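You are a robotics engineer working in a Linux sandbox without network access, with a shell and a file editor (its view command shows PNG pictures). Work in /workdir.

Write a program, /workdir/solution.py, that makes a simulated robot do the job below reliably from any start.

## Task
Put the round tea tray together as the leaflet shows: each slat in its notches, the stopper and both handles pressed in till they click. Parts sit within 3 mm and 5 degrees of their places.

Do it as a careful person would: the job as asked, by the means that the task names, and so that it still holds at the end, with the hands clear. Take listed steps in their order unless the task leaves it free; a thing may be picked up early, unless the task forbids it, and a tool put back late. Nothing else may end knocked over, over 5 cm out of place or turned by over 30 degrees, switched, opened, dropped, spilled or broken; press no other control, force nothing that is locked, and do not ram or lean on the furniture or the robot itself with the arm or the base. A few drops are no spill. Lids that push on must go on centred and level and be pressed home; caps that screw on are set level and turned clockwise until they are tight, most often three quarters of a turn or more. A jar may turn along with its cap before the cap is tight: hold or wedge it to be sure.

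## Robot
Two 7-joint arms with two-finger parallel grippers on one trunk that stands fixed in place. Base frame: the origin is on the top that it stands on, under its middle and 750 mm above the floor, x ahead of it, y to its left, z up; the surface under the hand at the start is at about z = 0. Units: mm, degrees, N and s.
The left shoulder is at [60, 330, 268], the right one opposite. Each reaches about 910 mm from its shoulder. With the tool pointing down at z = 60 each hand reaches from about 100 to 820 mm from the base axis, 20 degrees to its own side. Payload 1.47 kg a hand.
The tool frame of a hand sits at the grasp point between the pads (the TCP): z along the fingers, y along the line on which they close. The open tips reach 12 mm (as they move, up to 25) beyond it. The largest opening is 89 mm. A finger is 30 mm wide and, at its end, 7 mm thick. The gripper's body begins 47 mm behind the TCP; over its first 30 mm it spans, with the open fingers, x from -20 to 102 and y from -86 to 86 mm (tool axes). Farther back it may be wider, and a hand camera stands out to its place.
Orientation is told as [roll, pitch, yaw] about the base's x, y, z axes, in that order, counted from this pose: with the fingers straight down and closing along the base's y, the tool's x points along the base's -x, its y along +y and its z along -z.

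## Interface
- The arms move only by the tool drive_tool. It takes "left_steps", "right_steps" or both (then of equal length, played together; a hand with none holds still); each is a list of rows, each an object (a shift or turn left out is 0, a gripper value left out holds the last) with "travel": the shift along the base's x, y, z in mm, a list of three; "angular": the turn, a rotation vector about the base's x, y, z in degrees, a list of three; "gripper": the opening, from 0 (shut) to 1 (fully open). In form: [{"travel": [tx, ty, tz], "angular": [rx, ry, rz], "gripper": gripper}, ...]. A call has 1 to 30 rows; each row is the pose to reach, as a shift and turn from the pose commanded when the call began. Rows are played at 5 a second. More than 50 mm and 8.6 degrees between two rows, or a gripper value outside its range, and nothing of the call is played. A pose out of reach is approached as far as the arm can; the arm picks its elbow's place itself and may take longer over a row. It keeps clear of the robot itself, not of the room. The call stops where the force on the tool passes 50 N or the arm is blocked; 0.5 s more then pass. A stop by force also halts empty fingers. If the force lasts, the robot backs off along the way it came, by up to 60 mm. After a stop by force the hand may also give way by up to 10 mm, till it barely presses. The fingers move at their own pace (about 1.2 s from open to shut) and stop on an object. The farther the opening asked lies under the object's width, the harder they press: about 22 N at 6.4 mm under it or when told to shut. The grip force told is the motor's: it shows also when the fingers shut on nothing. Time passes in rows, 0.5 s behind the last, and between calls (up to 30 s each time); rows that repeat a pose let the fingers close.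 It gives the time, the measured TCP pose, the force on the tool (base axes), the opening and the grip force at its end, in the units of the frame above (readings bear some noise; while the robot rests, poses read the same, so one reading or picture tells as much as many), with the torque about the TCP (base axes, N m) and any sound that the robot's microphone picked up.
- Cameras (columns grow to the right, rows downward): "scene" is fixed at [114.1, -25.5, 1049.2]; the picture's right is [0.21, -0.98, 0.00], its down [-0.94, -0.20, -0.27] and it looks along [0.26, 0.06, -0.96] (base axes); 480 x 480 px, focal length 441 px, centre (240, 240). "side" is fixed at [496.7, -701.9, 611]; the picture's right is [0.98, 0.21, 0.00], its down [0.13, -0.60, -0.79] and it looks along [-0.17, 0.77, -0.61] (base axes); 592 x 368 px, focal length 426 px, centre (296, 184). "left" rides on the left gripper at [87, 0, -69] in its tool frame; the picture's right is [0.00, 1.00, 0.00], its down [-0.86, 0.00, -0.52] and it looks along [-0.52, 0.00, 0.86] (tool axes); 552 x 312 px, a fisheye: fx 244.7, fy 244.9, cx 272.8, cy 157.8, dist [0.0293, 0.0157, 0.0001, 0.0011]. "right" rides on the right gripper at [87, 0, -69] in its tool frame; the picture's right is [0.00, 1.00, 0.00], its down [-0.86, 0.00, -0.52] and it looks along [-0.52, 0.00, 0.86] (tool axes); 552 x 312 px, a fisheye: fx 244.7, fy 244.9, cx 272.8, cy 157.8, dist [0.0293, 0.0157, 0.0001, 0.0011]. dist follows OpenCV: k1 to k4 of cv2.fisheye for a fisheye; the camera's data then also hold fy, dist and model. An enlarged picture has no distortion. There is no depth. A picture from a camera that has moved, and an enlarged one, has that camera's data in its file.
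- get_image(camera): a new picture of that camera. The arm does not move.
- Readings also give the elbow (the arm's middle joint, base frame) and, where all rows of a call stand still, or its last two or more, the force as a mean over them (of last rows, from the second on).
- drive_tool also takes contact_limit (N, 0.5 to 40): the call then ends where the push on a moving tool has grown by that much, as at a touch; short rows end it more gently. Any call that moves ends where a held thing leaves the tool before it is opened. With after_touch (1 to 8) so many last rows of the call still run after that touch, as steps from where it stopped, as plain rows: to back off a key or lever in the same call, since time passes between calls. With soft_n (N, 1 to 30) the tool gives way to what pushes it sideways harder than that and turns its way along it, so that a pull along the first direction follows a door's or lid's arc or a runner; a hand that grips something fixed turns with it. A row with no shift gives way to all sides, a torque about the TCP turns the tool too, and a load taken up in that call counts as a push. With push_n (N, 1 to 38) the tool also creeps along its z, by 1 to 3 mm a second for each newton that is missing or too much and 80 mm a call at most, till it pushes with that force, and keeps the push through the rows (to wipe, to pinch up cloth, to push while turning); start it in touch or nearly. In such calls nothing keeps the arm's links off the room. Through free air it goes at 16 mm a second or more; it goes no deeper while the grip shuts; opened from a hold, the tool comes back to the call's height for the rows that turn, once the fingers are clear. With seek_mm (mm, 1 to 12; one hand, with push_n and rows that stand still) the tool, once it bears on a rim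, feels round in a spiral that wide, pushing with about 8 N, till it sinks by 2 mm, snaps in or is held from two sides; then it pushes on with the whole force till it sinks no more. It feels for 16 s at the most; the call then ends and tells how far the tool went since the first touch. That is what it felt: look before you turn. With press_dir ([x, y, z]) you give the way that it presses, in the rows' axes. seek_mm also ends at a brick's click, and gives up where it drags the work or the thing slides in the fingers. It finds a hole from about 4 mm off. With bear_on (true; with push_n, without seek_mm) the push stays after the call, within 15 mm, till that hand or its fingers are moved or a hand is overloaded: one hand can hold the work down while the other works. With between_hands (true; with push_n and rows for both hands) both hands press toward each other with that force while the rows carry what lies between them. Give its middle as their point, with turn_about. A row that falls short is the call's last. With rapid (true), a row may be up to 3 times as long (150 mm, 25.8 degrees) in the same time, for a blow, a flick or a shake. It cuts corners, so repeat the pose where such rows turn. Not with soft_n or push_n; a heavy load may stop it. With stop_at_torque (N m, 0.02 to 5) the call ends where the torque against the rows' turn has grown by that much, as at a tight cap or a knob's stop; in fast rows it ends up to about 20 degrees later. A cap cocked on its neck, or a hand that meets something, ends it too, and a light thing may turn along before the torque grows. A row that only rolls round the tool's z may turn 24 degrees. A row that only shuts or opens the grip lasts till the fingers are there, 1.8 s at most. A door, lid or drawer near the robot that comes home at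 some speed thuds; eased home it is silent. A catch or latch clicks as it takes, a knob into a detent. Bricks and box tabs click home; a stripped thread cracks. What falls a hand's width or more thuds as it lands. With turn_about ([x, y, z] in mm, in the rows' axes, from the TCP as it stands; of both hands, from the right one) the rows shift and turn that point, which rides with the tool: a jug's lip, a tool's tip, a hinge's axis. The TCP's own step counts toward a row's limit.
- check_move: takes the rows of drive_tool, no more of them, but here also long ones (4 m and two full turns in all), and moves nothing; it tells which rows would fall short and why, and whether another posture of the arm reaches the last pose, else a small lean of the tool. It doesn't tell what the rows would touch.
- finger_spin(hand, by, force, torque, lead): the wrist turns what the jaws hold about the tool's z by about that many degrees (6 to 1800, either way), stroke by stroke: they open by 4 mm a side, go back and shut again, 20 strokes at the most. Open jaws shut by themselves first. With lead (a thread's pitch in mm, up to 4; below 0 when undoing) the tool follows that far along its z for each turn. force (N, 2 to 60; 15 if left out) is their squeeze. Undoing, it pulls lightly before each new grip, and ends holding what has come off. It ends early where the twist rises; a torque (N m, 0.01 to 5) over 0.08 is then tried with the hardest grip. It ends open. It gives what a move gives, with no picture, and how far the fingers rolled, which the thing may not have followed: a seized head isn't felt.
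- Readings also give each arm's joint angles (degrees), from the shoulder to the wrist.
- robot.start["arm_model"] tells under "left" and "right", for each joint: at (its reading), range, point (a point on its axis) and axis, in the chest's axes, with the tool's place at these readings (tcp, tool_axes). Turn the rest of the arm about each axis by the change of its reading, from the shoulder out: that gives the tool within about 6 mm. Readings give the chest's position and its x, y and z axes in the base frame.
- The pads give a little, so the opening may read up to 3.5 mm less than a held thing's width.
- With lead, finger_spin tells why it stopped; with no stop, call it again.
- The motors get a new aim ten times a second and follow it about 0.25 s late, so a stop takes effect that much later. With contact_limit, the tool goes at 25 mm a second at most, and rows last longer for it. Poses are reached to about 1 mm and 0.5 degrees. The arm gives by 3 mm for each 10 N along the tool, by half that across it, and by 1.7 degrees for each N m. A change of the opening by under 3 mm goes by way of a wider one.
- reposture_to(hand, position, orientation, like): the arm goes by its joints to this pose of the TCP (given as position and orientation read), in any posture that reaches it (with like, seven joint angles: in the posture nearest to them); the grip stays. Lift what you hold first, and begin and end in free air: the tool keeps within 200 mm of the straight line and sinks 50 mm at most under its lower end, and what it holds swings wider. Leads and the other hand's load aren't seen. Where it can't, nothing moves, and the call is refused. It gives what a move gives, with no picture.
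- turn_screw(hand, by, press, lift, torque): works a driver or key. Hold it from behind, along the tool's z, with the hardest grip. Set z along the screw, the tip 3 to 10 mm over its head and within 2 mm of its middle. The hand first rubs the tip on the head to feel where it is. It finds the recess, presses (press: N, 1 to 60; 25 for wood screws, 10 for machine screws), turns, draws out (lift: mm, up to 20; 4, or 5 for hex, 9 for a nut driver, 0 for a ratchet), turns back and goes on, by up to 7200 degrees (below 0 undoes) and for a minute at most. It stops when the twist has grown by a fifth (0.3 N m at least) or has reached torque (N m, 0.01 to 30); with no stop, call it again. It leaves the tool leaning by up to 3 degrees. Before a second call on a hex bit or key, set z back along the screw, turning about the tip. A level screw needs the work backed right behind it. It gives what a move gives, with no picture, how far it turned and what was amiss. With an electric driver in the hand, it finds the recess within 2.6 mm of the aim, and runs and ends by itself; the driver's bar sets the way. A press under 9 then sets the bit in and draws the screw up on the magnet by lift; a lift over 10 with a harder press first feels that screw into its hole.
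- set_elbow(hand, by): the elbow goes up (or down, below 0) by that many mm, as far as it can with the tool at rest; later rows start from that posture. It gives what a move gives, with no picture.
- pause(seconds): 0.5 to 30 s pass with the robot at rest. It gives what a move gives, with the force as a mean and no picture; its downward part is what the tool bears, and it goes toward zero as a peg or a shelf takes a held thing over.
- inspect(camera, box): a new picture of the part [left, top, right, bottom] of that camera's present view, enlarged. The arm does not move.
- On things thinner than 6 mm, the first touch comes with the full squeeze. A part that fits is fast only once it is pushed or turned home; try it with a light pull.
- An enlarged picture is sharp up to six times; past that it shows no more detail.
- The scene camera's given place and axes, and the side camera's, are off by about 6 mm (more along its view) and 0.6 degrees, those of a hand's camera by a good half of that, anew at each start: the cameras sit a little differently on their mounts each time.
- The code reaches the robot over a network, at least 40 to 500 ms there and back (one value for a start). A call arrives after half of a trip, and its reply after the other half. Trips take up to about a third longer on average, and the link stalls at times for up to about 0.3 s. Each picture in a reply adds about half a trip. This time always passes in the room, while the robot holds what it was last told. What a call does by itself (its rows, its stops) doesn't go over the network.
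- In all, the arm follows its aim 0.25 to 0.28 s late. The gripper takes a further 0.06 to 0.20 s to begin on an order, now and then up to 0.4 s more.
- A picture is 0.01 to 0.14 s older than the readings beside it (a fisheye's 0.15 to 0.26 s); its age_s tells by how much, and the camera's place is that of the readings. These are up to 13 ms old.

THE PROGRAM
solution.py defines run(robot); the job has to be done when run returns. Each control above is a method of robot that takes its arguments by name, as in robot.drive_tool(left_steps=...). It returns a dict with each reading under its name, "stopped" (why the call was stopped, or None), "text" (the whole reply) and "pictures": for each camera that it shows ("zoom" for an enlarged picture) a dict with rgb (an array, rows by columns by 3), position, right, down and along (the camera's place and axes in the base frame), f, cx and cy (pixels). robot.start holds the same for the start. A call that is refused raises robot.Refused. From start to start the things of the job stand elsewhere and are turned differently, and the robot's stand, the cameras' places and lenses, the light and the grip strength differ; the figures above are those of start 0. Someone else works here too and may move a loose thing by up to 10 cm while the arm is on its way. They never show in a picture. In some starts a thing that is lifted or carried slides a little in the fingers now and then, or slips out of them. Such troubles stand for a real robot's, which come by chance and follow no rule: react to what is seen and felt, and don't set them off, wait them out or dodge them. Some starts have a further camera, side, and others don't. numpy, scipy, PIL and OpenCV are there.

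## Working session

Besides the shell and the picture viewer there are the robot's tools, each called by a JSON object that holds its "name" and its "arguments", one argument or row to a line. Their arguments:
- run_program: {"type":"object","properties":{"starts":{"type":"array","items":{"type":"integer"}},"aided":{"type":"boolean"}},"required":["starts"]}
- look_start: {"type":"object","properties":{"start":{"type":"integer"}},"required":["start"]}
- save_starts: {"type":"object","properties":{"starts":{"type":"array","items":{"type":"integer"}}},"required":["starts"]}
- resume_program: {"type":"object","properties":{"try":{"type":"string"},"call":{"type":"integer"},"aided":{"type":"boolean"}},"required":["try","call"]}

Start 0 reads:
clock: 0.0
left_position: [341.9, 191.1, 336.3]
left_orientation: [0.0, 0.0, 0.0]
left_wrist_force: [0.8, 0.2, 0.8]
left_wrist_torque: [-0.02, 0.01, -0.01]
left_opening: 89.1
left_gripper_force: 0.0
left_joint angles: [39.1, -32.6, -9.4, 128.3, -5.1, 83.9, -148.3]
left_elbow: [-22.5, 410.6, 542.4]
right_position: [387.1, -59.6, 271.4]
right_orientation: [0.0, 0.0, 0.0]
right_wrist_force: [0.3, -0.2, 0.0]
right_wrist_torque: [-0.01, 0.02, 0.03]
right_opening: 88.9
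right_gripper_force: 0.0
right_joint angles: [37.0, -10.1, 2.4, 120.5, 0.4, 69.5, -140.7]
right_elbow: [57.4, -329.2, 566.9]
chest position: [0.1, 0.1, 267.9]
chest axes: [[1.0, -0.0002, 0.0], [0.0002, 1.0, 0.0], [0.0, 0.0, 1.0]]
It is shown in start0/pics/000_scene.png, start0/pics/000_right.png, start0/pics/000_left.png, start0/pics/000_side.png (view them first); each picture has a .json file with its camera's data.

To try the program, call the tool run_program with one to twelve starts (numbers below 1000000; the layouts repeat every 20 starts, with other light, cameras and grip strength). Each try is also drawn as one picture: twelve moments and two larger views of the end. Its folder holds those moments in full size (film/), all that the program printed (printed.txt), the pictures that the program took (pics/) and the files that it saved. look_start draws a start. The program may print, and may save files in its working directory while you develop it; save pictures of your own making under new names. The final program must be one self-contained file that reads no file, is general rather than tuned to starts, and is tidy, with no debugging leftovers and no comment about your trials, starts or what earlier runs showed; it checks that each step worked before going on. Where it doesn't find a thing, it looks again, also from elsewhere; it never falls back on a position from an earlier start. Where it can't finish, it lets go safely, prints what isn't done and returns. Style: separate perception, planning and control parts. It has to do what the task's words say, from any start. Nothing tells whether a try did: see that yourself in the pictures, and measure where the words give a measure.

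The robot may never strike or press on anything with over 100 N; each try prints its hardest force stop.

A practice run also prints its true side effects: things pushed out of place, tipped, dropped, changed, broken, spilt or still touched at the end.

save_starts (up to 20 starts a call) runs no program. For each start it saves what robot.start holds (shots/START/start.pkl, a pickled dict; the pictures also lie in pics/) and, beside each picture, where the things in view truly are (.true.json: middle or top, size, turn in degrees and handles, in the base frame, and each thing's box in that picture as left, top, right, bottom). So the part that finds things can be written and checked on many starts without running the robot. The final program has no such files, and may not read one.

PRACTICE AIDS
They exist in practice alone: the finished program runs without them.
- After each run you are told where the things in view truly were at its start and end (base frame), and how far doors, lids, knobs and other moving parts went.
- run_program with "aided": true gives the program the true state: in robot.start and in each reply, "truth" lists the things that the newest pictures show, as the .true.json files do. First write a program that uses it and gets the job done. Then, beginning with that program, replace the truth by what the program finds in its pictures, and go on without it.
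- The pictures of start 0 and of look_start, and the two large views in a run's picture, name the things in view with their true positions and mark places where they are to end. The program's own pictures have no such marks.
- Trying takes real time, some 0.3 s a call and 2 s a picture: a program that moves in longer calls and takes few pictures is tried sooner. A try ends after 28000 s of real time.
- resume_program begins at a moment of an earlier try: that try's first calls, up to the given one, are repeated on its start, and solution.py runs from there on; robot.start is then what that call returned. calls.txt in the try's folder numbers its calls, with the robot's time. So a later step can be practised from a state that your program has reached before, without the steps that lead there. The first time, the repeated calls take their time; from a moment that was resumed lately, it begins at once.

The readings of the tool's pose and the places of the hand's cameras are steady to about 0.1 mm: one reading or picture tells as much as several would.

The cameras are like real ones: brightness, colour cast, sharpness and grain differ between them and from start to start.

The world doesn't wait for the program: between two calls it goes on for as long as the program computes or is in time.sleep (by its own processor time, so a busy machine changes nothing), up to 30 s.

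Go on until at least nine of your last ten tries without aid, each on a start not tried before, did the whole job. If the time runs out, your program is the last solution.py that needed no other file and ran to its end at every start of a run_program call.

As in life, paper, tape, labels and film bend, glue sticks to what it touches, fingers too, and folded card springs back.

```bash
cd /workdir; ls -laR . | head -50; cat start0/pics/*.json; nproc; free -g; python3 -c "import cv2, scipy, numpy, sys; print(cv2.__version__, scipy.__version__, numpy.__version__, sys.version)"
```

```text
.:
total 16
drwxr-xr-x  4 agent agent 4096 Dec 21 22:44 .
drwxr-xr-x 22 root  root  4096 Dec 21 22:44 ..
drwxr-xr-x  2 agent agent 4096 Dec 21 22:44 pics
drwxr-xr-x  3 agent agent 4096 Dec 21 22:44 start0

./pics:
total 8
drwxr-xr-x 2 agent agent 4096 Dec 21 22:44 .
drwxr-xr-x 4 agent agent 4096 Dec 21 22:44 ..

./start0:
total 12
drwxr-xr-x 3 agent agent 4096 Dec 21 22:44 .
drwxr-xr-x 4 agent agent 4096 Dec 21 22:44 ..
drwxr-xr-x 2 agent agent 4096 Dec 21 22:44 pics

./start0/pics:
total 1108
drwxr-xr-x 2 agent agent   4096 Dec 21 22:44 .
drwxr-xr-x 3 agent agent   4096 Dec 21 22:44 ..
-rw-r--r-- 1 agent agent    267 Jan  1  1970 000_left.json
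-rw-r--r-- 1 agent agent 241482 Jan  1  1970 000_left.png
-rw-r--r-- 1 agent agent    265 Jan  1  1970 000_right.json
-rw-r--r-- 1 agent agent 240927 Jan  1  1970 000_right.png
-rw-r--r-- 1 agent agent    196 Jan  1  1970 000_scene.json
-rw-r--r-- 1 agent agent 317733 Jan  1  1970 000_scene.png
-rw-r--r-- 1 agent agent    194 Jan  1  1970 000_side.json
-rw-r--r-- 1 agent agent 304171 Jan  1  1970 000_side.png
{"position": [254.9, 191.3, 405.5], "right": [0.0003, 1.0, 0.0009], "down": [0.8556, -0.0007, 0.5177], "along": [0.5177, 0.0007, -0.8556], "f": 244.7, "cx": 272.8, "cy": 157.8, "fy": 244.9, "dist": [0.0293, 0.0157, 0.0001, 0.0011], "model": "fisheye", "age_s": 0.187}{"position": [301.0, -58.9, 340.8], "right": [0.0003, 1.0, 0.0006], "down": [0.8554, -0.0005, 0.518], "along": [0.518, 0.0003, -0.8554], "f": 244.7, "cx": 272.8, "cy": 157.8, "fy": 244.9, "dist": [0.0293, 0.0157, 0.0001, 0.0011], "model": "fisheye", "age_s": 0.208}{"position": [114.1, -25.5, 1049.2], "right": [0.2111, -0.9775, 0.0], "down": [-0.9419, -0.2034, -0.2673], "along": [0.2612, 0.0564, -0.9636], "f": 440.9, "cx": 240.0, "cy": 240.0, "age_s": 0.107}{"position": [496.7, -701.9, 611.0], "right": [0.977, 0.2133, 0.0], "down": [0.1305, -0.5976, -0.7911], "along": [-0.1687, 0.7729, -0.6117], "f": 426.3, "cx": 296.0, "cy": 184.0, "age_s": 0.075}2
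               total        used        free      shared  buff/cache   available
Mem:               3           0           3           0           0           3
Swap:              0           0           0
4.12.0 1.16.1 2.3.5 3.13.15 (main, Aug  5 2026, 12:25:43) [GCC 15.3.0]
```

View /workdir/start0/pics/000_scene.png

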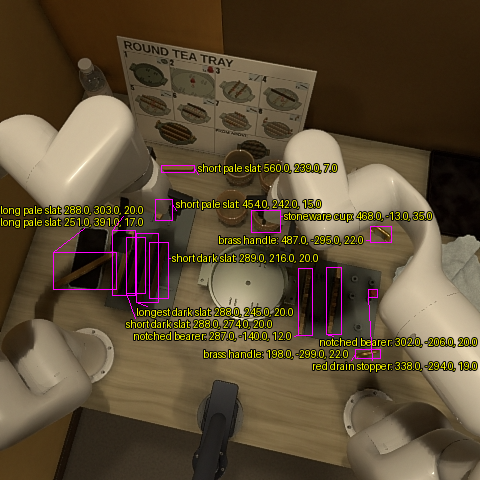

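View /workdir/start0/pics/000_side.png

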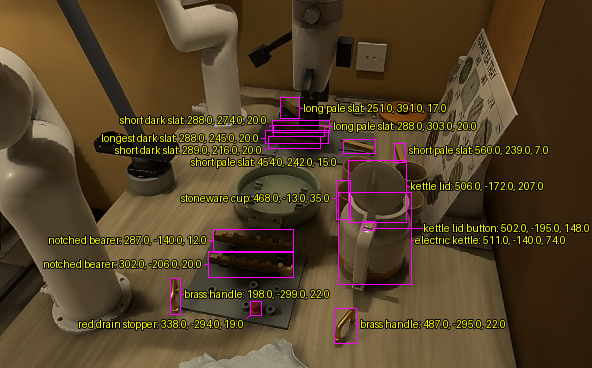

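View /workdir/start0/pics/000_left.png

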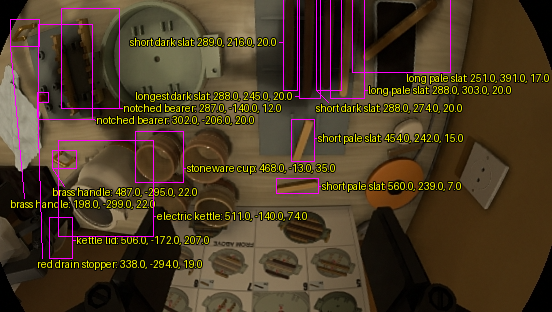

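View /workdir/start0/pics/000_right.png

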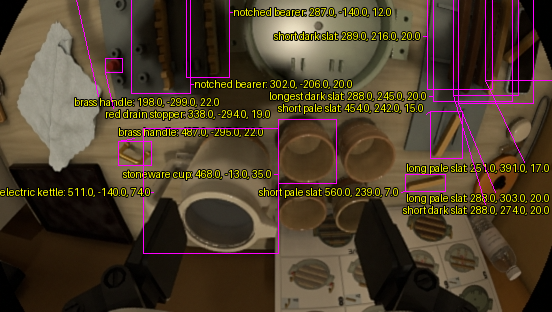

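{"name": "save_starts", "arguments": {
  "starts": [0,1,2,3,4,5,6,7,8,9,10,11,12,13,14,15,16,17,18,19]
}}

```text
shots/0: start.pkl, pics/000_scene.true.json, pics/000_right.true.json, pics/000_left.true.json, pics/000_side.true.json
shots/1: start.pkl, pics/000_scene.true.json, pics/000_right.true.json, pics/000_left.true.json, pics/000_side.true.json
shots/2: start.pkl, pics/000_scene.true.json, pics/000_right.true.json, pics/000_left.true.json, pics/000_side.true.json
shots/3: start.pkl, pics/000_scene.true.json, pics/000_right.true.json, pics/000_left.true.json, pics/000_side.true.json
shots/4: start.pkl, pics/000_scene.true.json, pics/000_right.true.json, pics/000_left.true.json, pics/000_side.true.json
shots/5: start.pkl, pics/000_scene.true.json, pics/000_right.true.json, pics/000_left.true.json, pics/000_side.true.json
shots/6: start.pkl, pics/000_scene.true.json, pics/000_right.true.json, pics/000_left.true.json, pics/000_side.true.json
shots/7: start.pkl, pics/000_scene.true.json, pics/000_right.true.json, pics/000_left.true.json, pics/000_side.true.json
shots/8: start.pkl, pics/000_scene.true.json, pics/000_right.true.json, pics/000_left.true.json, pics/000_side.true.json
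shots/9: start.pkl, pics/000_scene.true.json, pics/000_right.true.json, pics/000_left.true.json, pics/000_side.true.json
shots/10: start.pkl, pics/000_scene.true.json, pics/000_right.true.json, pics/000_left.true.json, pics/000_side.true.json
shots/11: start.pkl, pics/000_scene.true.json, pics/000_right.true.json, pics/000_left.true.json, pics/000_side.true.json
shots/12: start.pkl, pics/000_scene.true.json, pics/000_right.true.json, pics/000_left.true.json, pics/000_side.true.json
shots/13: start.pkl, pics/000_scene.true.json, pics/000_right.true.json, pics/000_left.true.json, pics/000_side.true.json
shots/14: start.pkl, pics/000_scene.true.json, pics/000_right.true.json, pics/000_left.true.json, pics/000_side.true.json
shots/15: start.pkl, pics/000_scene.true.json, pics/000_right.true.json, pics/000_left.true.json, pics/000_side.true.json
shots/16: start.pkl, pics/000_scene.true.json, pics/000_right.true.json, pics/000_left.true.json, pics/000_side.true.json
shots/17: start.pkl, pics/000_scene.true.json, pics/000_right.true.json, pics/000_left.true.json, pics/000_side.true.json
shots/18: start.pkl, pics/000_scene.true.json, pics/000_right.true.json, pics/000_left.true.json, pics/000_side.true.json
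shots/19: start.pkl, pics/000_scene.true.json, pics/000_right.true.json, pics/000_left.true.json, pics/000_side.true.json
```

```bash
cd /workdir; ls -R shots | head -40; cat shots/0/pics/*scene*.true.json
```

```text
shots:
0
1
10
11
12
13
14
15
16
17
18
19
2
3
4
5
6
7
8
9

shots/0:
pics
start.pkl

shots/0/pics:
000_left.json
000_left.png
000_left.true.json
000_right.json
000_right.png
000_right.true.json
000_scene.json
000_scene.png
000_scene.true.json
000_side.json
000_side.png
000_side.true.json

{"time_s": 0.0, "things": [{"name": "longest dark slat", "centre": [288.0, 245.0, 20.0], "size": [168.0, 13.0, 14.0], "yaw": 0.0, "tilt": 0, "foot_top_z": [13.0, 27.0], "box": [136, 233, 158, 302]}, {"name": "long pale slat", "centre": [251.0, 391.0, 17.0], "size": [161.0, 13.0, 14.0], "yaw": 133.0, "tilt": 0, "foot_top_z": [10.0, 24.0], "box": [53, 252, 116, 289]}, {"name": "long pale slat", "centre": [288.0, 303.0, 20.0], "size": [161.0, 13.0, 14.0], "yaw": 0.0, "tilt": 0, "foot_top_z": [13.0, 27.0], "box": [112, 230, 135, 295]}, {"name": "short dark slat", "centre": [289.0, 216.0, 20.0], "size": [138.0, 13.0, 14.0], "yaw": 0.0, "tilt": 0, "foot_top_z": [13.0, 27.0], "box": [149, 242, 168, 298]}, {"name": "short dark slat", "centre": [288.0, 274.0, 20.0], "size": [138.0, 13.0, 14.0], "yaw": 0.0, "tilt": 0, "foot_top_z": [13.0, 27.0], "box": [126, 237, 145, 293]}, {"name": "short pale slat", "centre": [454.0, 242.0, 15.0], "size": [84.0, 13.0, 14.0], "yaw": -15.0, "tilt": 90, "foot_top_z": [8.0, 21.0], "box": [155, 199, 172, 220]}, {"name": "short pale slat", "centre": [560.0, 239.0, 7.0], "size": [84.0, 13.0, 14.0], "yaw": -78.0, "tilt": 0, "foot_top_z": [0.0, 14.0], "box": [161, 165, 194, 172]}, {"name": "notched bearer", "centre": [287.0, -140.0, 12.0], "size": [158.0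, 8.0, 24.0], "yaw": -179.0, "tilt": 0, "foot_top_z": [0.0, 24.0], "box": [298, 268, 312, 335]}, {"name": "notched bearer", "centre": [302.0, -206.0, 20.0], "size": [158.0, 8.0, 24.0], "yaw": 0.0, "tilt": 0, "foot_top_z": [8.0, 32.0], "box": [326, 267, 341, 334]}, {"name": "brass handle", "centre": [487.0, -295.0, 22.0], "size": [11.0, 53.0, 43.0], "yaw": -26.0, "tilt": 0, "foot_top_z": [0.0, 43.0], "box": [370, 226, 391, 242]}, {"name": "brass handle", "centre": [198.0, -299.0, 22.0], "size": [11.0, 53.0, 43.0], "yaw": -156.0, "tilt": 0, "foot_top_z": [0.0, 43.0], "box": [355, 349, 380, 358]}, {"name": "red drain stopper", "centre": [338.0, -294.0, 19.0], "size": [19.0, 19.0, 22.0], "yaw": -90.0, "tilt": 0, "foot_top_z": [8.0, 30.0], "box": [368, 289, 377, 297]}, {"name": "kettle lid", "centre": [506.0, -172.0, 207.0], "handles": [[499.0, -175.0, 213.0]], "moves": "turns", "axis": [0.99, -0.16, 0.0], "pivot": [504.0, -184.0, 148.0], "now": 80.0, "shut_open": [0.0, 80.0]}, {"name": "kettle lid button", "centre": [502.0, -195.0, 148.0], "handles": [[502.0, -195.0, 150.0]], "moves": "slides", "axis": [0.0, 0.0, -1.0], "now": -0.0, "shut_open": [0.0, 3.0]}, {"name": "stoneware cup", "centre": [468.0, -13.0, 35.0], "size": [75.0, 77.0, 71.0], "yaw": 111.0, "tilt": 0, "foot_top_z": [0.0, 71.0], "box": [251, 210, 280, 232]}, {"name": "electric kettle", "centre": [511.0, -140.0, 74.0], "size": [172.0, 124.0, 147.0], "yaw": -99.0, "tilt": 0, "foot_top_z": [0.0, 147.0], "handles": [[499.0, -217.0, 88.0]]}]}
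```

```bash
cd /workdir; cat > truths.py <<'E'
import json,glob,sys
for s in range(20):
    seen={}
    for f in sorted(glob.glob(f'shots/{s}/pics/*.true.json')):
        for t in json.load(open(f))['things']:
            seen[(t['name'],tuple(t['centre']))]=t
    print('---',s)
    for k in sorted(seen):
        t=seen[k]
        if 'kettle lid' in k[0]: continue
        print('  ',t['name'],t['centre'],t.get('size'),t.get('yaw'),t.get('tilt'),t.get('foot_top_z'))
E
python3 truths.py
python3 - <<'E'
import pickle
d=pickle.load(open('/workdir/shots/0/start.pkl','rb'))
for k,v in d.items():
    if k!='pictures': print(k,repr(v)[:3000])
E
```

```text
--- 0
   brass handle [198.0, -299.0, 22.0] [11.0, 53.0, 43.0] -156.0 0 [0.0, 43.0]
   brass handle [487.0, -295.0, 22.0] [11.0, 53.0, 43.0] -26.0 0 [0.0, 43.0]
   electric kettle [511.0, -140.0, 74.0] [172.0, 124.0, 147.0] -99.0 0 [0.0, 147.0]
   long pale slat [251.0, 391.0, 17.0] [161.0, 13.0, 14.0] 133.0 0 [10.0, 24.0]
   long pale slat [288.0, 303.0, 20.0] [161.0, 13.0, 14.0] 0.0 0 [13.0, 27.0]
   longest dark slat [288.0, 245.0, 20.0] [168.0, 13.0, 14.0] 0.0 0 [13.0, 27.0]
   notched bearer [287.0, -140.0, 12.0] [158.0, 8.0, 24.0] -179.0 0 [0.0, 24.0]
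   notched bearer [302.0, -206.0, 20.0] [158.0, 8.0, 24.0] 0.0 0 [8.0, 32.0]
   red drain stopper [338.0, -294.0, 19.0] [19.0, 19.0, 22.0] -90.0 0 [8.0, 30.0]
   short dark slat [288.0, 274.0, 20.0] [138.0, 13.0, 14.0] 0.0 0 [13.0, 27.0]
   short dark slat [289.0, 216.0, 20.0] [138.0, 13.0, 14.0] 0.0 0 [13.0, 27.0]
   short pale slat [454.0, 242.0, 15.0] [84.0, 13.0, 14.0] -15.0 90 [8.0, 21.0]
   short pale slat [560.0, 239.0, 7.0] [84.0, 13.0, 14.0] -78.0 0 [0.0, 14.0]
   stoneware cup [468.0, -13.0, 35.0] [75.0, 77.0, 71.0] 111.0 0 [0.0, 71.0]
--- 1
   brass handle [196.0, -355.0, 22.0] [11.0, 53.0, 43.0] -132.0 0 [0.0, 43.0]
   brass handle [342.0, -248.0, 31.0] [11.0, 53.0, 43.0] -90.0 0 [10.0, 53.0]
   electric kettle [511.0, -140.0, 74.0] [172.0, 124.0, 147.0] -99.0 0 [0.0, 147.0]
   long pale slat [317.0, 288.0, 20.0] [161.0, 13.0, 14.0] 0.0 0 [13.0, 27.0]
   long pale slat [439.0, 324.0, 7.0] [161.0, 13.0, 14.0] 1.0 0 [0.0, 14.0]
   longest dark slat [317.0, 230.0, 20.0] [168.0, 13.0, 14.0] 0.0 0 [13.0, 27.0]
   notched bearer [302.0, -206.0, 20.0] [158.0, 8.0, 24.0] 0.0 0 [8.0, 32.0]
   notched bearer [416.0, -227.0, 12.0] [158.0, 8.0, 24.0] 90.0 0 [0.0, 24.0]
   red drain stopper [167.0, -209.0, 9.0] [19.0, 19.0, 22.0] 61.0 100 [-5.0, 22.0]
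   short dark slat [317.0, 201.0, 20.0] [138.0, 13.0, 14.0] 0.0 0 [13.0, 27.0]
   short dark slat [319.0, 164.0, 20.0] [138.0, 13.0, 14.0] 7.0 0 [13.0, 27.0]
   short pale slat [276.0, 383.0, 17.0] [84.0, 13.0, 14.0] -15.0 0 [10.0, 24.0]
   short pale slat [553.0, 203.0, 7.0] [84.0, 13.0, 14.0] 70.0 0 [0.0, 14.0]
   slat board [362.0, 230.0, 7.0] [160.0, 310.0, 13.0] -90.0 0 [0.0, 13.0]
--- 2
   brass handle [209.0, -243.0, 11.0] [11.0, 53.0, 43.0] -167.0 82 [-2.0, 25.0]
   brass handle [343.0, -294.0, 14.0] [11.0, 53.0, 43.0] -33.0 68 [-4.0, 32.0]
   earbud case [432.0, 446.0, 7.0] [62.0, 46.0, 14.0] -66.0 0 [0.0, 14.0]
   earbud case lid [432.0, 446.0, 20.0] None None None None
   long pale slat [317.0, 288.0, 20.0] [161.0, 13.0, 14.0] 0.0 0 [13.0, 27.0]
   long pale slat [403.0, 174.0, 18.0] [161.0, 13.0, 14.0] -172.0 2 [8.0, 29.0]
   longest dark slat [317.0, 230.0, 20.0] [168.0, 13.0, 14.0] 0.0 0 [13.0, 27.0]
   notched bearer [309.0, -199.0, 20.0] [158.0, 8.0, 24.0] -6.0 0 [8.0, 32.0]
   notched bearer [312.0, -163.0, 20.0] [158.0, 8.0, 24.0] -6.0 0 [8.0, 32.0]
   red drain stopper [257.0, -298.0, 19.0] [19.0, 19.0, 22.0] -82.0 0 [8.0, 30.0]
   short dark slat [315.0, 396.0, 17.0] [138.0, 13.0, 14.0] 146.0 0 [10.0, 24.0]
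   short dark slat [317.0, 259.0, 20.0] [138.0, 13.0, 14.0] 0.0 0 [13.0, 27.0]
   short pale slat [513.0, 323.0, 7.0] [84.0, 13.0, 14.0] -4.0 90 [0.0, 13.0]
   short pale slat [561.0, 205.0, 7.0] [84.0, 13.0, 14.0] 116.0 0 [0.0, 14.0]
--- 3
   brass handle [300.0, -241.0, 31.0] [11.0, 53.0, 43.0] -89.0 0 [10.0, 53.0]
   brass handle [318.0, -272.0, 30.0] [11.0, 53.0, 43.0] -87.0 0 [8.0, 51.0]
   electric kettle [461.0, -140.0, 74.0] [172.0, 124.0, 147.0] -99.0 0 [0.0, 147.0]
   long pale slat [226.0, 319.0, 13.0] [161.0, 13.0, 14.0] 13.0 16 [-1.0, 26.0]
   long pale slat [267.0, 172.0, 20.0] [161.0, 13.0, 14.0] 0.0 0 [13.0, 27.0]
   longest dark slat [484.0, 262.0, 7.0] [168.0, 13.0, 14.0] 87.0 0 [0.0, 14.0]
   notched bearer [258.0, -164.0, 20.0] [158.0, 8.0, 24.0] 1.0 0 [8.0, 32.0]
   notched bearer [259.0, -200.0, 20.0] [158.0, 8.0, 24.0] 1.0 0 [8.0, 32.0]
   red drain stopper [151.0, -248.0, 11.0] [19.0, 19.0, 22.0] -159.0 0 [0.0, 22.0]
   short dark slat [267.0, 201.0, 20.0] [138.0, 13.0, 14.0] 0.0 0 [13.0, 27.0]
   short dark slat [267.0, 259.0, 20.0] [138.0, 13.0, 14.0] 0.0 0 [13.0, 27.0]
   short pale slat [403.0, 296.0, 15.0] [84.0, 13.0, 14.0] 179.0 0 [8.0, 22.0]
   short pale slat [417.0, 191.0, 18.0] [84.0, 13.0, 14.0] -148.0 8 [8.0, 29.0]
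   stoneware cup [418.0, -13.0, 35.0] [75.0, 77.0, 71.0] 111.0 0 [0.0, 71.0]
--- 4
   brass handle [205.0, -362.0, 22.0] [11.0, 53.0, 43.0] 37.0 0 [0.0, 43.0]
   brass handle [517.0, -307.0, 22.0] [11.0, 53.0, 43.0] 130.0 0 [0.0, 43.0]
   electric kettle [511.0, -140.0, 74.0] [172.0, 124.0, 147.0] -99.0 0 [0.0, 147.0]
   long pale slat [253.0, 136.0, 7.0] [161.0, 13.0, 14.0] -178.0 90 [0.0, 13.0]
   long pale slat [375.0, 282.0, 19.0] [161.0, 13.0, 14.0] 3.0 3 [8.0, 30.0]
   longest dark slat [269.0, 240.0, 20.0] [168.0, 13.0, 14.0] -1.0 4 [6.0, 33.0]
   notched bearer [281.0, -163.0, 20.0] [158.0, 8.0, 24.0] 3.0 0 [8.0, 32.0]
   notched bearer [283.0, -199.0, 20.0] [158.0, 8.0, 24.0] 3.0 0 [8.0, 32.0]
   red drain stopper [280.0, -304.0, 19.0] [19.0, 19.0, 22.0] -80.0 0 [8.0, 30.0]
   short dark slat [256.0, 378.0, 17.0] [138.0, 13.0, 14.0] 29.0 0 [10.0, 24.0]
   short dark slat [317.0, 201.0, 20.0] [138.0, 13.0, 14.0] 0.0 0 [13.0, 27.0]
   short pale slat [459.0, 227.0, 15.0] [84.0, 13.0, 14.0] -176.0 0 [8.0, 22.0]
   short pale slat [558.0, 206.0, 7.0] [84.0, 13.0, 14.0] -50.0 0 [0.0, 14.0]
   stoneware cup [468.0, -13.0, 35.0] [75.0, 77.0, 71.0] 111.0 0 [0.0, 71.0]
--- 5
   bottle cap [650.0, 523.0, 174.0] [31.0, 31.0, 14.0] -52.0 0 [167.0, 182.0]
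   brass handle [181.0, -311.0, 22.0] [11.0, 53.0, 43.0] 39.0 0 [0.0, 43.0]
   brass handle [225.0, -260.0, 10.0] [11.0, 53.0, 43.0] -39.0 86 [-2.0, 22.0]
   earbud case lid [382.0, 496.0, 20.0] None None None None
   long pale slat [267.0, 222.0, 20.0] [161.0, 13.0, 14.0] 0.0 0 [13.0, 27.0]
   long pale slat [267.0, 338.0, 20.0] [161.0, 13.0, 14.0] 0.0 0 [13.0, 27.0]
   longest dark slat [267.0, 280.0, 20.0] [168.0, 13.0, 14.0] 0.0 0 [13.0, 27.0]
   notched bearer [170.0, -177.0, 20.0] [158.0, 8.0, 24.0] -172.0 0 [8.0, 32.0]
   notched bearer [230.0, -116.0, 20.0] [158.0, 8.0, 24.0] 9.0 0 [8.0, 32.0]
   red drain stopper [323.0, -281.0, 11.0] [19.0, 19.0, 22.0] -53.0 180 [0.0, 22.0]
   short dark slat [221.0, 438.0, 17.0] [138.0, 13.0, 14.0] -30.0 0 [10.0, 24.0]
   short dark slat [267.0, 251.0, 20.0] [138.0, 13.0, 14.0] 0.0 0 [13.0, 27.0]
   short pale slat [388.0, 253.0, 20.0] [84.0, 13.0, 14.0] -117.0 8 [8.0, 32.0]
   short pale slat [480.0, 237.0, 12.0] [84.0, 13.0, 14.0] 118.0 14 [-1.0, 25.0]
--- 6
   brass handle [407.0, -73.0, 22.0] [11.0, 53.0, 43.0] 4.0 0 [0.0, 43.0]
   brass handle [455.0, -187.0, 22.0] [11.0, 53.0, 43.0] 48.0 0 [0.0, 43.0]
   electric kettle [511.0, -40.0, 74.0] [172.0, 124.0, 147.0] -99.0 0 [0.0, 147.0]
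   long pale slat [288.0, 490.0, 17.0] [161.0, 13.0, 14.0] -164.0 0 [10.0, 24.0]
   long pale slat [338.0, 391.0, 20.0] [161.0, 13.0, 14.0] 0.0 0 [13.0, 27.0]
   longest dark slat [338.0, 333.0, 20.0] [168.0, 13.0, 14.0] 0.0 0 [13.0, 27.0]
   notched bearer [207.0, -239.0, 12.0] [158.0, 8.0, 24.0] 178.0 0 [0.0, 24.0]
   notched bearer [300.0, -40.0, 4.0] [158.0, 8.0, 24.0] 0.0 90 [0.0, 8.0]
   red drain stopper [222.0, -161.0, 19.0] [19.0, 19.0, 22.0] -135.0 0 [8.0, 30.0]
   short dark slat [248.0, 288.0, 17.0] [138.0, 13.0, 14.0] -9.0 4 [4.0, 29.0]
   short dark slat [338.0, 362.0, 20.0] [138.0, 13.0, 14.0] 0.0 0 [13.0, 27.0]
   short pale slat [457.0, 357.0, 20.0] [84.0, 13.0, 14.0] 75.0 0 [13.0, 27.0]
   short pale slat [561.0, 323.0, 12.0] [84.0, 13.0, 14.0] 180.0 7 [0.0, 24.0]
   stoneware cup [469.0, 87.0, 35.0] [75.0, 77.0, 71.0] 111.0 0 [0.0, 71.0]
--- 7
   brass handle [222.0, -205.0, 9.0] [11.0, 53.0, 43.0] -148.0 92 [-2.0, 20.0]
   brass handle [391.0, -194.0, 30.0] [11.0, 53.0, 43.0] 97.0 0 [8.0, 51.0]
   earbud case [432.0, 546.0, 7.0] [62.0, 46.0, 14.0] -66.0 0 [0.0, 14.0]
   earbud case lid [432.0, 546.0, 20.0] None None None None
   long pale slat [183.0, 312.0, 7.0] [161.0, 13.0, 14.0] -97.0 90 [0.0, 13.0]
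   long pale slat [317.0, 388.0, 20.0] [161.0, 13.0, 14.0] 0.0 0 [13.0, 27.0]
   longest dark slat [317.0, 330.0, 20.0] [168.0, 13.0, 14.0] 0.0 0 [13.0, 27.0]
   notched bearer [250.0, -41.0, 12.0] [158.0, 8.0, 24.0] -1.0 0 [0.0, 24.0]
   notched bearer [317.0, -118.0, 20.0] [158.0, 8.0, 24.0] 4.0 0 [8.0, 32.0]
   red drain stopper [305.0, -194.0, 19.0] [19.0, 19.0, 22.0] -53.0 0 [8.0, 30.0]
   short dark slat [210.0, 448.0, 7.0] [138.0, 13.0, 14.0] -2.0 90 [0.0, 13.0]
   short dark slat [317.0, 359.0, 20.0] [138.0, 13.0, 14.0] 0.0 0 [13.0, 27.0]
   short pale slat [494.0, 362.0, 19.0] [84.0, 13.0, 14.0] -157.0 14 [6.0, 31.0]
   short pale slat [519.0, 300.0, 15.0] [84.0, 13.0, 14.0] -172.0 11 [0.0, 30.0]
--- 8
   brass handle [223.0, -242.0, 11.0] [11.0, 53.0, 43.0] 36.0 81 [-2.0, 25.0]
   brass handle [501.0, -306.0, 22.0] [11.0, 53.0, 43.0] -98.0 0 [0.0, 43.0]
   earbud case lid [432.0, 446.0, 20.0] None None None None
   long pale slat [317.0, 172.0, 20.0] [161.0, 13.0, 14.0] 0.0 0 [13.0, 27.0]
   long pale slat [317.0, 288.0, 20.0] [161.0, 13.0, 14.0] 0.0 0 [13.0, 27.0]
   longest dark slat [317.0, 230.0, 20.0] [168.0, 13.0, 14.0] 0.0 0 [13.0, 27.0]
   notched bearer [311.0, -165.0, 20.0] [158.0, 8.0, 24.0] 0.0 0 [8.0, 32.0]
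   notched bearer [312.0, -201.0, 20.0] [158.0, 8.0, 24.0] 0.0 0 [8.0, 32.0]
   red drain stopper [389.0, -341.0, 11.0] [19.0, 19.0, 22.0] 6.0 180 [0.0, 22.0]
   short dark slat [317.0, 201.0, 20.0] [138.0, 13.0, 14.0] 0.0 0 [13.0, 27.0]
   short dark slat [317.0, 259.0, 20.0] [138.0, 13.0, 14.0] 0.0 0 [13.0, 27.0]
   short pale slat [290.0, 412.0, 17.0] [84.0, 13.0, 14.0] 83.0 0 [10.0, 24.0]
   short pale slat [466.0, 326.0, 7.0] [84.0, 13.0, 14.0] 176.0 0 [0.0, 14.0]
   stoneware cup [468.0, -13.0, 35.0] [75.0, 77.0, 71.0] 111.0 0 [0.0, 71.0]
   stoneware cup [469.0, 75.0, 35.0] [75.0, 77.0, 71.0] 44.0 0 [0.0, 71.0]
--- 9
   brass handle [389.0, -327.0, 30.0] [11.0, 53.0, 43.0] -170.0 0 [8.0, 51.0]
   brass handle [512.0, -332.0, 22.0] [11.0, 53.0, 43.0] 5.0 0 [0.0, 43.0]
   electric kettle [511.0, -190.0, 74.0] [172.0, 124.0, 147.0] -99.0 0 [0.0, 147.0]
   long pale slat [229.0, 290.0, 19.0] [161.0, 13.0, 14.0] 141.0 2 [10.0, 28.0]
   long pale slat [315.0, 127.0, 20.0] [161.0, 13.0, 14.0] -1.0 0 [13.0, 27.0]
   longest dark slat [316.0, 185.0, 20.0] [168.0, 13.0, 14.0] -1.0 0 [13.0, 27.0]
   notched bearer [201.0, -345.0, 12.0] [158.0, 8.0, 24.0] -77.0 0 [0.0, 24.0]
   notched bearer [287.0, -301.0, 20.0] [158.0, 8.0, 24.0] 94.0 0 [8.0, 32.0]
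   red drain stopper [385.0, -256.0, 19.0] [19.0, 19.0, 22.0] 6.0 0 [8.0, 30.0]
   short dark slat [316.0, 156.0, 20.0] [138.0, 13.0, 14.0] -1.0 0 [13.0, 27.0]
   short dark slat [316.0, 214.0, 20.0] [138.0, 13.0, 14.0] -1.0 0 [13.0, 27.0]
   short pale slat [343.0, 373.0, 13.0] [84.0, 13.0, 14.0] 11.0 8 [0.0, 25.0]
   short pale slat [566.0, 171.0, 7.0] [84.0, 13.0, 14.0] 123.0 0 [0.0, 14.0]
   stoneware cup [468.0, -63.0, 35.0] [75.0, 77.0, 71.0] 111.0 0 [0.0, 71.0]
--- 10
   brass handle [320.0, -258.0, 30.0] [11.0, 53.0, 43.0] 79.0 0 [8.0, 51.0]
   brass handle [518.0, -293.0, 22.0] [11.0, 53.0, 43.0] 113.0 0 [0.0, 43.0]
   electric kettle [511.0, -140.0, 74.0] [172.0, 124.0, 147.0] -99.0 0 [0.0, 147.0]
   long pale slat [296.0, 168.0, 20.0] [161.0, 13.0, 14.0] 0.0 0 [13.0, 27.0]
   long pale slat [296.0, 284.0, 20.0] [161.0, 13.0, 14.0] 0.0 0 [13.0, 27.0]
   longest dark slat [296.0, 226.0, 20.0] [168.0, 13.0, 14.0] 0.0 0 [13.0, 27.0]
   notched bearer [304.0, -165.0, 20.0] [158.0, 8.0, 24.0] 4.0 0 [8.0, 32.0]
   notched bearer [306.0, -201.0, 20.0] [158.0, 8.0, 24.0] 4.0 0 [8.0, 32.0]
   red drain stopper [197.0, -306.0, 11.0] [19.0, 19.0, 22.0] -95.0 0 [0.0, 22.0]
   short dark slat [296.0, 197.0, 20.0] [138.0, 13.0, 14.0] 0.0 0 [13.0, 27.0]
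   short dark slat [327.0, 380.0, 17.0] [138.0, 13.0, 14.0] 0.0 0 [10.0, 24.0]
   short pale slat [469.0, 317.0, 13.0] [84.0, 13.0, 14.0] -143.0 13 [-1.0, 26.0]
   short pale slat [546.0, 228.0, 7.0] [84.0, 13.0, 14.0] 73.0 0 [0.0, 14.0]
   stoneware cup [468.0, -13.0, 35.0] [75.0, 77.0, 71.0] 111.0 0 [0.0, 71.0]
--- 11
   brass handle [220.0, -391.0, 22.0] [11.0, 53.0, 43.0] 80.0 0 [0.0, 43.0]
   brass handle [450.0, -260.0, 22.0] [11.0, 53.0, 43.0] 81.0 0 [0.0, 43.0]
   electric kettle [511.0, -140.0, 74.0] [172.0, 124.0, 147.0] -99.0 0 [0.0, 147.0]
   long pale slat [232.0, 360.0, 17.0] [161.0, 13.0, 14.0] 51.0 0 [10.0, 24.0]
   long pale slat [302.0, 182.0, 20.0] [161.0, 13.0, 14.0] -2.0 0 [13.0, 27.0]
   longest dark slat [304.0, 240.0, 20.0] [168.0, 13.0, 14.0] -2.0 0 [13.0, 27.0]
   notched bearer [281.0, -203.0, 20.0] [158.0, 8.0, 24.0] -4.0 0 [8.0, 32.0]
   notched bearer [283.0, -167.0, 20.0] [158.0, 8.0, 24.0] -4.0 0 [8.0, 32.0]
   red drain stopper [334.0, -342.0, 9.0] [19.0, 19.0, 22.0] 1.0 100 [-5.0, 22.0]
   short dark slat [323.0, 341.0, 17.0] [138.0, 13.0, 14.0] -84.0 1 [8.0, 25.0]
   short dark slat [422.0, 321.0, 13.0] [138.0, 13.0, 14.0] 167.0 23 [-1.0, 28.0]
   short pale slat [434.0, 235.0, 20.0] [84.0, 13.0, 14.0] -92.0 0 [13.0, 27.0]
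   short pale slat [497.0, 205.0, 15.0] [84.0, 13.0, 14.0] -157.0 0 [8.0, 22.0]
   stoneware cup [468.0, -13.0, 35.0] [75.0, 77.0, 71.0] 111.0 0 [0.0, 71.0]
--- 12
   brass handle [154.0, -309.0, 22.0] [11.0, 53.0, 43.0] 47.0 0 [0.0, 43.0]
   brass handle [352.0, -198.0, 10.0] [11.0, 53.0, 43.0] 10.0 91 [-2.0, 21.0]
   kettle switch [451.0, -151.0, 16.0] None None None None
   leather tray [584.0, -511.0, 11.0] [322.0, 224.0, 22.0] -89.0 0 [0.0, 22.0]
   long pale slat [266.0, 214.0, 20.0] [161.0, 13.0, 14.0] 167.0 0 [13.0, 27.0]
   long pale slat [267.0, 338.0, 20.0] [161.0, 13.0, 14.0] 0.0 0 [13.0, 27.0]
   longest dark slat [267.0, 280.0, 20.0] [168.0, 13.0, 14.0] 0.0 0 [13.0, 27.0]
   notched bearer [210.0, -175.0, 18.0] [158.0, 8.0, 24.0] 0.0 81 [6.0, 29.0]
   notched bearer [247.0, -109.0, 20.0] [158.0, 8.0, 24.0] 1.0 0 [8.0, 32.0]
   red drain stopper [157.0, -239.0, 19.0] [19.0, 19.0, 22.0] 8.0 0 [8.0, 30.0]
   short dark slat [267.0, 309.0, 20.0] [138.0, 13.0, 14.0] 0.0 0 [13.0, 27.0]
   short dark slat [321.0, 399.0, 17.0] [138.0, 13.0, 14.0] -148.0 0 [10.0, 24.0]
   short pale slat [444.0, 372.0, 7.0] [84.0, 13.0, 14.0] 178.0 0 [0.0, 14.0]
   short pale slat [510.0, 231.0, 7.0] [84.0, 13.0, 14.0] 164.0 0 [0.0, 14.0]
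--- 13
   brass handle [328.0, -359.0, 27.0] [11.0, 53.0, 43.0] 37.0 12 [1.0, 54.0]
   brass handle [422.0, -336.0, 22.0] [11.0, 53.0, 43.0] 9.0 0 [0.0, 43.0]
   electric kettle [461.0, -190.0, 74.0] [172.0, 124.0, 147.0] -99.0 0 [0.0, 147.0]
   long pale slat [267.0, 122.0, 20.0] [161.0, 13.0, 14.0] 0.0 0 [13.0, 27.0]
   long pale slat [327.0, 299.0, 7.0] [161.0, 13.0, 14.0] -176.0 90 [0.0, 13.0]
   longest dark slat [162.0, 182.0, 15.0] [168.0, 13.0, 14.0] 179.0 4 [2.0, 29.0]
   notched bearer [160.0, -412.0, 17.0] [158.0, 8.0, 24.0] 86.0 4 [0.0, 34.0]
   notched bearer [213.0, -186.0, 9.0] [158.0, 8.0, 24.0] -14.0 100 [0.0, 19.0]
   red drain stopper [285.0, -285.0, 19.0] [19.0, 19.0, 22.0] 121.0 0 [8.0, 30.0]
   short dark slat [248.0, 368.0, 17.0] [138.0, 13.0, 14.0] 22.0 0 [10.0, 24.0]
   short dark slat [267.0, 209.0, 20.0] [138.0, 13.0, 14.0] 0.0 0 [13.0, 27.0]
   short pale slat [364.0, 178.0, 15.0] [84.0, 13.0, 14.0] -95.0 90 [8.0, 21.0]
   short pale slat [485.0, 183.0, 7.0] [84.0, 13.0, 14.0] 103.0 0 [0.0, 14.0]
   stoneware cup [418.0, -63.0, 35.0] [75.0, 77.0, 71.0] 111.0 0 [0.0, 71.0]
--- 14
   brass handle [194.0, -254.0, 13.0] [11.0, 53.0, 43.0] 110.0 79 [-3.0, 29.0]
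   brass handle [272.0, -271.0, 22.0] [11.0, 53.0, 43.0] 97.0 0 [0.0, 43.0]
   electric kettle [461.0, -90.0, 74.0] [172.0, 124.0, 147.0] -99.0 0 [0.0, 147.0]
   long pale slat [267.0, 222.0, 20.0] [161.0, 13.0, 14.0] 0.0 0 [13.0, 27.0]
   long pale slat [267.0, 338.0, 20.0] [161.0, 13.0, 14.0] 0.0 0 [13.0, 27.0]
   longest dark slat [477.0, 283.0, 7.0] [168.0, 13.0, 14.0] -91.0 0 [0.0, 14.0]
   notched bearer [252.0, -156.0, 20.0] [158.0, 8.0, 24.0] 0.0 0 [8.0, 32.0]
   notched bearer [267.0, -111.0, 21.0] [158.0, 8.0, 24.0] 8.0 0 [9.0, 33.0]
   red drain stopper [354.0, -244.0, 11.0] [19.0, 19.0, 22.0] 71.0 36 [-6.0, 27.0]
   short dark slat [255.0, 398.0, 16.0] [138.0, 13.0, 14.0] -29.0 15 [-1.0, 32.0]
   short dark slat [267.0, 251.0, 20.0] [138.0, 13.0, 14.0] 0.0 0 [13.0, 27.0]
   short pale slat [397.0, 280.0, 20.0] [84.0, 13.0, 14.0] -90.0 0 [13.0, 27.0]
   short pale slat [437.0, 280.0, 20.0] [84.0, 13.0, 14.0] -90.0 0 [13.0, 27.0]
   stoneware cup [419.0, 37.0, 35.0] [75.0, 77.0, 71.0] 111.0 0 [0.0, 71.0]
--- 15
   brass handle [184.0, -276.0, 10.0] [11.0, 53.0, 43.0] -180.0 96 [-2.0, 21.0]
   brass handle [302.0, -279.0, 30.0] [11.0, 53.0, 43.0] -73.0 0 [8.0, 51.0]
   earbud case [432.0, 396.0, 7.0] [62.0, 46.0, 14.0] -66.0 0 [0.0, 14.0]
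   earbud case lid [432.0, 396.0, 20.0] None None None None
   long pale slat [221.0, 290.0, 13.0] [161.0, 13.0, 14.0] 124.0 175 [0.0, 25.0]
   long pale slat [248.0, 111.0, 18.0] [161.0, 13.0, 14.0] 21.0 4 [5.0, 31.0]
   longest dark slat [317.0, 180.0, 20.0] [168.0, 13.0, 14.0] 0.0 0 [13.0, 27.0]
   notched bearer [295.0, -239.0, 20.0] [158.0, 8.0, 24.0] -2.0 0 [8.0, 32.0]
   notched bearer [296.0, -203.0, 20.0] [158.0, 8.0, 24.0] -2.0 0 [8.0, 32.0]
   red drain stopper [435.0, -321.0, 11.0] [19.0, 19.0, 22.0] 117.0 0 [0.0, 22.0]
   short dark slat [317.0, 209.0, 20.0] [138.0, 13.0, 14.0] 0.0 0 [13.0, 27.0]
   short dark slat [375.0, 301.0, 18.0] [138.0, 13.0, 14.0] -107.0 5 [9.0, 28.0]
   short pale slat [446.0, 268.0, 14.0] [84.0, 13.0, 14.0] 115.0 10 [-1.0, 28.0]
   short pale slat [548.0, 184.0, 7.0] [84.0, 13.0, 14.0] 93.0 0 [0.0, 14.0]
--- 16
   brass handle [360.0, -291.0, 16.0] [11.0, 53.0, 43.0] 96.0 90 [-2.0, 33.0]
   brass handle [455.0, -291.0, 22.0] [11.0, 53.0, 43.0] -15.0 0 [0.0, 43.0]
   electric kettle [511.0, -140.0, 74.0] [172.0, 124.0, 147.0] -99.0 0 [0.0, 147.0]
   long pale slat [221.0, 227.0, 20.0] [161.0, 13.0, 14.0] -11.0 4 [7.0, 33.0]
   long pale slat [242.0, 403.0, 17.0] [161.0, 13.0, 14.0] 110.0 0 [10.0, 24.0]
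   longest dark slat [442.0, 249.0, 15.0] [168.0, 13.0, 14.0] -10.0 90 [8.0, 21.0]
   notched bearer [274.0, -160.0, 20.0] [158.0, 8.0, 24.0] 6.0 0 [8.0, 32.0]
   notched bearer [278.0, -196.0, 20.0] [158.0, 8.0, 24.0] 6.0 0 [8.0, 32.0]
   red drain stopper [301.0, -345.0, 11.0] [19.0, 19.0, 22.0] -5.0 0 [0.0, 22.0]
   short dark slat [234.0, 271.0, 20.0] [138.0, 13.0, 14.0] 172.0 0 [13.0, 27.0]
   short dark slat [467.0, 207.0, 15.0] [138.0, 13.0, 14.0] -177.0 0 [8.0, 22.0]
   short pale slat [354.0, 377.0, 17.0] [84.0, 13.0, 14.0] -99.0 2 [8.0, 26.0]
   short pale slat [444.0, 320.0, 15.0] [84.0, 13.0, 14.0] -42.0 0 [8.0, 22.0]
   stoneware cup [468.0, -13.0, 35.0] [75.0, 77.0, 71.0] 111.0 0 [0.0, 71.0]
--- 17
   brass handle [236.0, -291.0, 30.0] [11.0, 53.0, 43.0] 88.0 0 [8.0, 51.0]
   brass handle [420.0, -337.0, 10.0] [11.0, 53.0, 43.0] 124.0 107 [-1.0, 22.0]
   electric kettle [511.0, -190.0, 74.0] [172.0, 124.0, 147.0] -99.0 0 [0.0, 147.0]
   long pale slat [265.0, 65.0, 7.0] [161.0, 13.0, 14.0] -6.0 90 [0.0, 13.0]
   long pale slat [317.0, 238.0, 20.0] [161.0, 13.0, 14.0] 0.0 0 [13.0, 27.0]
   longest dark slat [317.0, 180.0, 20.0] [168.0, 13.0, 14.0] 0.0 0 [13.0, 27.0]
   notched bearer [302.0, -220.0, 20.0] [158.0, 8.0, 24.0] 0.0 0 [8.0, 32.0]
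   notched bearer [332.0, -194.0, 12.0] [158.0, 8.0, 24.0] 177.0 0 [0.0, 24.0]
   red drain stopper [219.0, -408.0, 11.0] [19.0, 19.0, 22.0] 79.0 0 [0.0, 22.0]
   short dark slat [317.0, 209.0, 20.0] [138.0, 13.0, 14.0] 0.0 0 [13.0, 27.0]
   short dark slat [543.0, 243.0, 7.0] [138.0, 13.0, 14.0] -103.0 90 [0.0, 13.0]
   short pale slat [302.0, 300.0, 17.0] [84.0, 13.0, 14.0] -71.0 0 [10.0, 24.0]
   short pale slat [379.0, 300.0, 12.0] [84.0, 13.0, 14.0] 120.0 13 [-1.0, 25.0]
   stoneware cup [468.0, -63.0, 35.0] [75.0, 77.0, 71.0] 111.0 0 [0.0, 71.0]
--- 18
   brass handle [254.0, -328.0, 30.0] [11.0, 53.0, 43.0] 106.0 0 [8.0, 51.0]
   brass handle [363.0, -211.0, 22.0] [11.0, 53.0, 43.0] 7.0 0 [0.0, 43.0]
   electric kettle [461.0, -190.0, 74.0] [172.0, 124.0, 147.0] -99.0 0 [0.0, 147.0]
   long pale slat [267.0, 122.0, 20.0] [161.0, 13.0, 14.0] 0.0 0 [13.0, 27.0]
   long pale slat [370.0, 286.0, 13.0] [161.0, 13.0, 14.0] 80.0 4 [0.0, 26.0]
   longest dark slat [267.0, 180.0, 20.0] [168.0, 13.0, 14.0] 0.0 0 [13.0, 27.0]
   notched bearer [243.0, -244.0, 20.0] [158.0, 8.0, 24.0] 1.0 0 [8.0, 32.0]
   notched bearer [243.0, -208.0, 20.0] [158.0, 8.0, 24.0] 1.0 0 [8.0, 32.0]
   red drain stopper [406.0, -330.0, 11.0] [19.0, 19.0, 22.0] -19.0 0 [0.0, 22.0]
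   short dark slat [216.0, 307.0, 17.0] [138.0, 13.0, 14.0] 145.0 0 [10.0, 24.0]
   short dark slat [267.0, 151.0, 20.0] [138.0, 13.0, 14.0] 0.0 0 [13.0, 27.0]
   short pale slat [478.0, 253.0, 13.0] [84.0, 13.0, 14.0] 157.0 10 [-1.0, 27.0]
   short pale slat [536.0, 170.0, 7.0] [84.0, 13.0, 14.0] 105.0 0 [0.0, 14.0]
   stoneware cup [418.0, -63.0, 35.0] [75.0, 77.0, 71.0] 111.0 0 [0.0, 71.0]
--- 19
   brass handle [233.0, -245.0, 30.0] [11.0, 53.0, 43.0] -135.0 0 [8.0, 51.0]
   brass handle [396.0, -333.0, 10.0] [11.0, 53.0, 43.0] 66.0 103 [0.0, 20.0]
   electric kettle [511.0, -140.0, 74.0] [172.0, 124.0, 147.0] -99.0 0 [0.0, 147.0]
   long pale slat [319.0, 171.0, 20.0] [161.0, 13.0, 14.0] 0.0 0 [13.0, 27.0]
   long pale slat [396.0, 300.0, 19.0] [161.0, 13.0, 14.0] 5.0 3 [8.0, 29.0]
   longest dark slat [319.0, 229.0, 20.0] [168.0, 13.0, 14.0] 0.0 0 [13.0, 27.0]
   notched bearer [278.0, -136.0, 12.0] [158.0, 8.0, 24.0] 179.0 0 [0.0, 24.0]
   notched bearer [290.0, -240.0, 20.0] [158.0, 8.0, 24.0] -93.0 0 [8.0, 32.0]
   red drain stopper [258.0, -191.0, 18.0] [19.0, 19.0, 22.0] 113.0 40 [3.0, 34.0]
   short dark slat [232.0, 322.0, 16.0] [138.0, 13.0, 14.0] 95.0 2 [8.0, 24.0]
   short dark slat [319.0, 200.0, 20.0] [138.0, 13.0, 14.0] 0.0 0 [13.0, 27.0]
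   short pale slat [325.0, 378.0, 17.0] [84.0, 13.0, 14.0] 26.0 0 [10.0, 24.0]
   short pale slat [544.0, 215.0, 11.0] [84.0, 13.0, 14.0] 134.0 8 [-1.0, 23.0]
   stoneware cup [568.0, -13.0, 35.0] [75.0, 77.0, 71.0] -23.0 0 [0.0, 71.0]
stopped None
text 'clock: 0.0\nleft_position: [341.9, 191.1, 336.3]\nleft_orientation: [0.0, 0.0, 0.0]\nleft_wrist_force: [0.8, 0.2, 0.8]\nleft_wrist_torque: [-0.02, 0.01, -0.01]\nleft_opening: 89.1\nleft_gripper_force: 0.0\nleft_joint angles: [39.1, -32.6, -9.4, 128.3, -5.1, 83.9, -148.3]\nleft_elbow: [-22.5, 410.6, 542.4]\nright_position: [387.1, -59.6, 271.4]\nright_orientation: [0.0, 0.0, 0.0]\nright_wrist_force: [0.3, -0.2, 0.0]\nright_wrist_torque: [-0.01, 0.02, 0.03]\nright_opening: 88.9\nright_gripper_force: 0.0\nright_joint angles: [37.0, -10.1, 2.4, 120.5, 0.4, 69.5, -140.7]\nright_elbow: [57.4, -329.2, 566.9]\nchest position: [0.1, 0.1, 267.9]\nchest axes: [[1.0, -0.0002, 0.0], [0.0002, 1.0, 0.0], [0.0, 0.0, 1.0]]'
clock 0.0
left_position [341.9, 191.1, 336.3]
left_orientation [0.0, 0.0, 0.0]
left_wrist_force [0.8, 0.2, 0.8]
left_wrist_torque [-0.02, 0.01, -0.01]
left_opening 89.1
left_gripper_force 0.0
left_joint angles [39.1, -32.6, -9.4, 128.3, -5.1, 83.9, -148.3]
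left_elbow [-22.5, 410.6, 542.4]
right_position [387.1, -59.6, 271.4]
right_orientation [0.0, 0.0, 0.0]
right_wrist_force [0.3, -0.2, 0.0]
right_wrist_torque [-0.01, 0.02, 0.03]
right_opening 88.9
right_gripper_force 0.0
right_joint angles [37.0, -10.1, 2.4, 120.5, 0.4, 69.5, -140.7]
right_elbow [57.4, -329.2, 566.9]
chest position [0.1, 0.1, 267.9]
chest axes [[1.0, -0.0002, 0.0], [0.0002, 1.0, 0.0], [0.0, 0.0, 1.0]]
arm_model {'left': {'at': [39.11, -32.57, -9.39, 128.35, -5.07, 83.9, -148.29], 'range': [[-175.0, 175.0], [-116.0, 118.0], [-175.0, 175.0], [-3.0, 181.0], [-175.0, 175.0], [-95.0, 178.0], [-175.0, 175.0]], 'point': [[60.0, 330.0, 0.0], [60.0, 330.0, 0.0], [-62.4, 429.5, 246.9], [-23.1, 408.6, 274.8], [277.1, 231.1, 315.2], [277.1, 231.1, 315.2], [341.8, 191.1, 218.2]], 'axis': [[0.0, 0.0, -1.0], [0.6308, 0.776, 0.0], [0.4178, -0.3396, -0.8427], [0.5157, 0.8523, -0.0878], [-0.8458, 0.5228, 0.1063], [0.5257, 0.8506, 0.0001], [0.0, -0.0001, 1.0]], 'slides': [False, False, False, False, False, False, False], 'tcp': [341.8, 191.1, 68.4], 'tool_axes': [[-1.0, 0.0002, 0.0], [0.0002, 1.0, 0.0001], [0.0, 0.0001, -1.0]]}, 'right': {'at': [37.01, -10.05, 2.42, 120.55, 0.43, 69.49, -140.74], 'range': [[-175.0, 175.0], [-116.0, 118.0], [-175.0, 175.0], [-3.0, 181.0], [-175.0, 175.0], [-95.0, 178.0], [-175.0, 175.0]], 'point': [[60.0, -330.0, 0.0], [60.0, -330.0, 0.0], [19.2, -360.8, 288.5], [59.1, -327.9, 297.7], [328.2, -107.4, 250.3], [328.2, -107.4, 250.3], [387.1, -59.3, 153.3]], 'axis': [[0.0, 0.0, 1.0], [-0.6019, 0.7985, 0.0], [-0.1394, -0.1051, 0.9846], [-0.6346, 0.7728, -0.0074], [0.7255, 0.5924, -0.3503], [-0.6326, 0.7745, -0.0004], [0.0003, -0.0002, -1.0]], 'slides': [False, False, False, False, False, False, False], 'tcp': [387.1, -59.4, 3.5], 'tool_axes': [[-1.0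, 0.0003, -0.0003], [0.0003, 1.0, -0.0002], [0.0003, -0.0002, -1.0]]}}
```

```bash
cd /workdir; python3 - <<'E'
import cv2,numpy as np
for k in range(4):
    ims=[cv2.imread(f'shots/{s}/pics/000_scene.png') for s in range(k*6,min(20,k*6+6))]
    print([i.shape for i in ims])
    ims=[cv2.resize(i,(600,600),interpolation=cv2.INTER_CUBIC) for i in ims]
    while len(ims)<6: ims.append(np.zeros_like(ims[0]))
    cv2.imwrite(f'pics/sc{k}.png',np.vstack([np.hstack(ims[:3]),np.hstack(ims[3:])]))
E
```

```text
[(480, 480, 3), (480, 480, 3), (480, 480, 3), (480, 480, 3), (480, 480, 3), (480, 480, 3)]
[(480, 480, 3), (480, 480, 3), (480, 480, 3), (480, 480, 3), (480, 480, 3), (480, 480, 3)]
[(480, 480, 3), (480, 480, 3), (480, 480, 3), (480, 480, 3), (480, 480, 3), (480, 480, 3)]
[(480, 480, 3), (480, 480, 3)]
```

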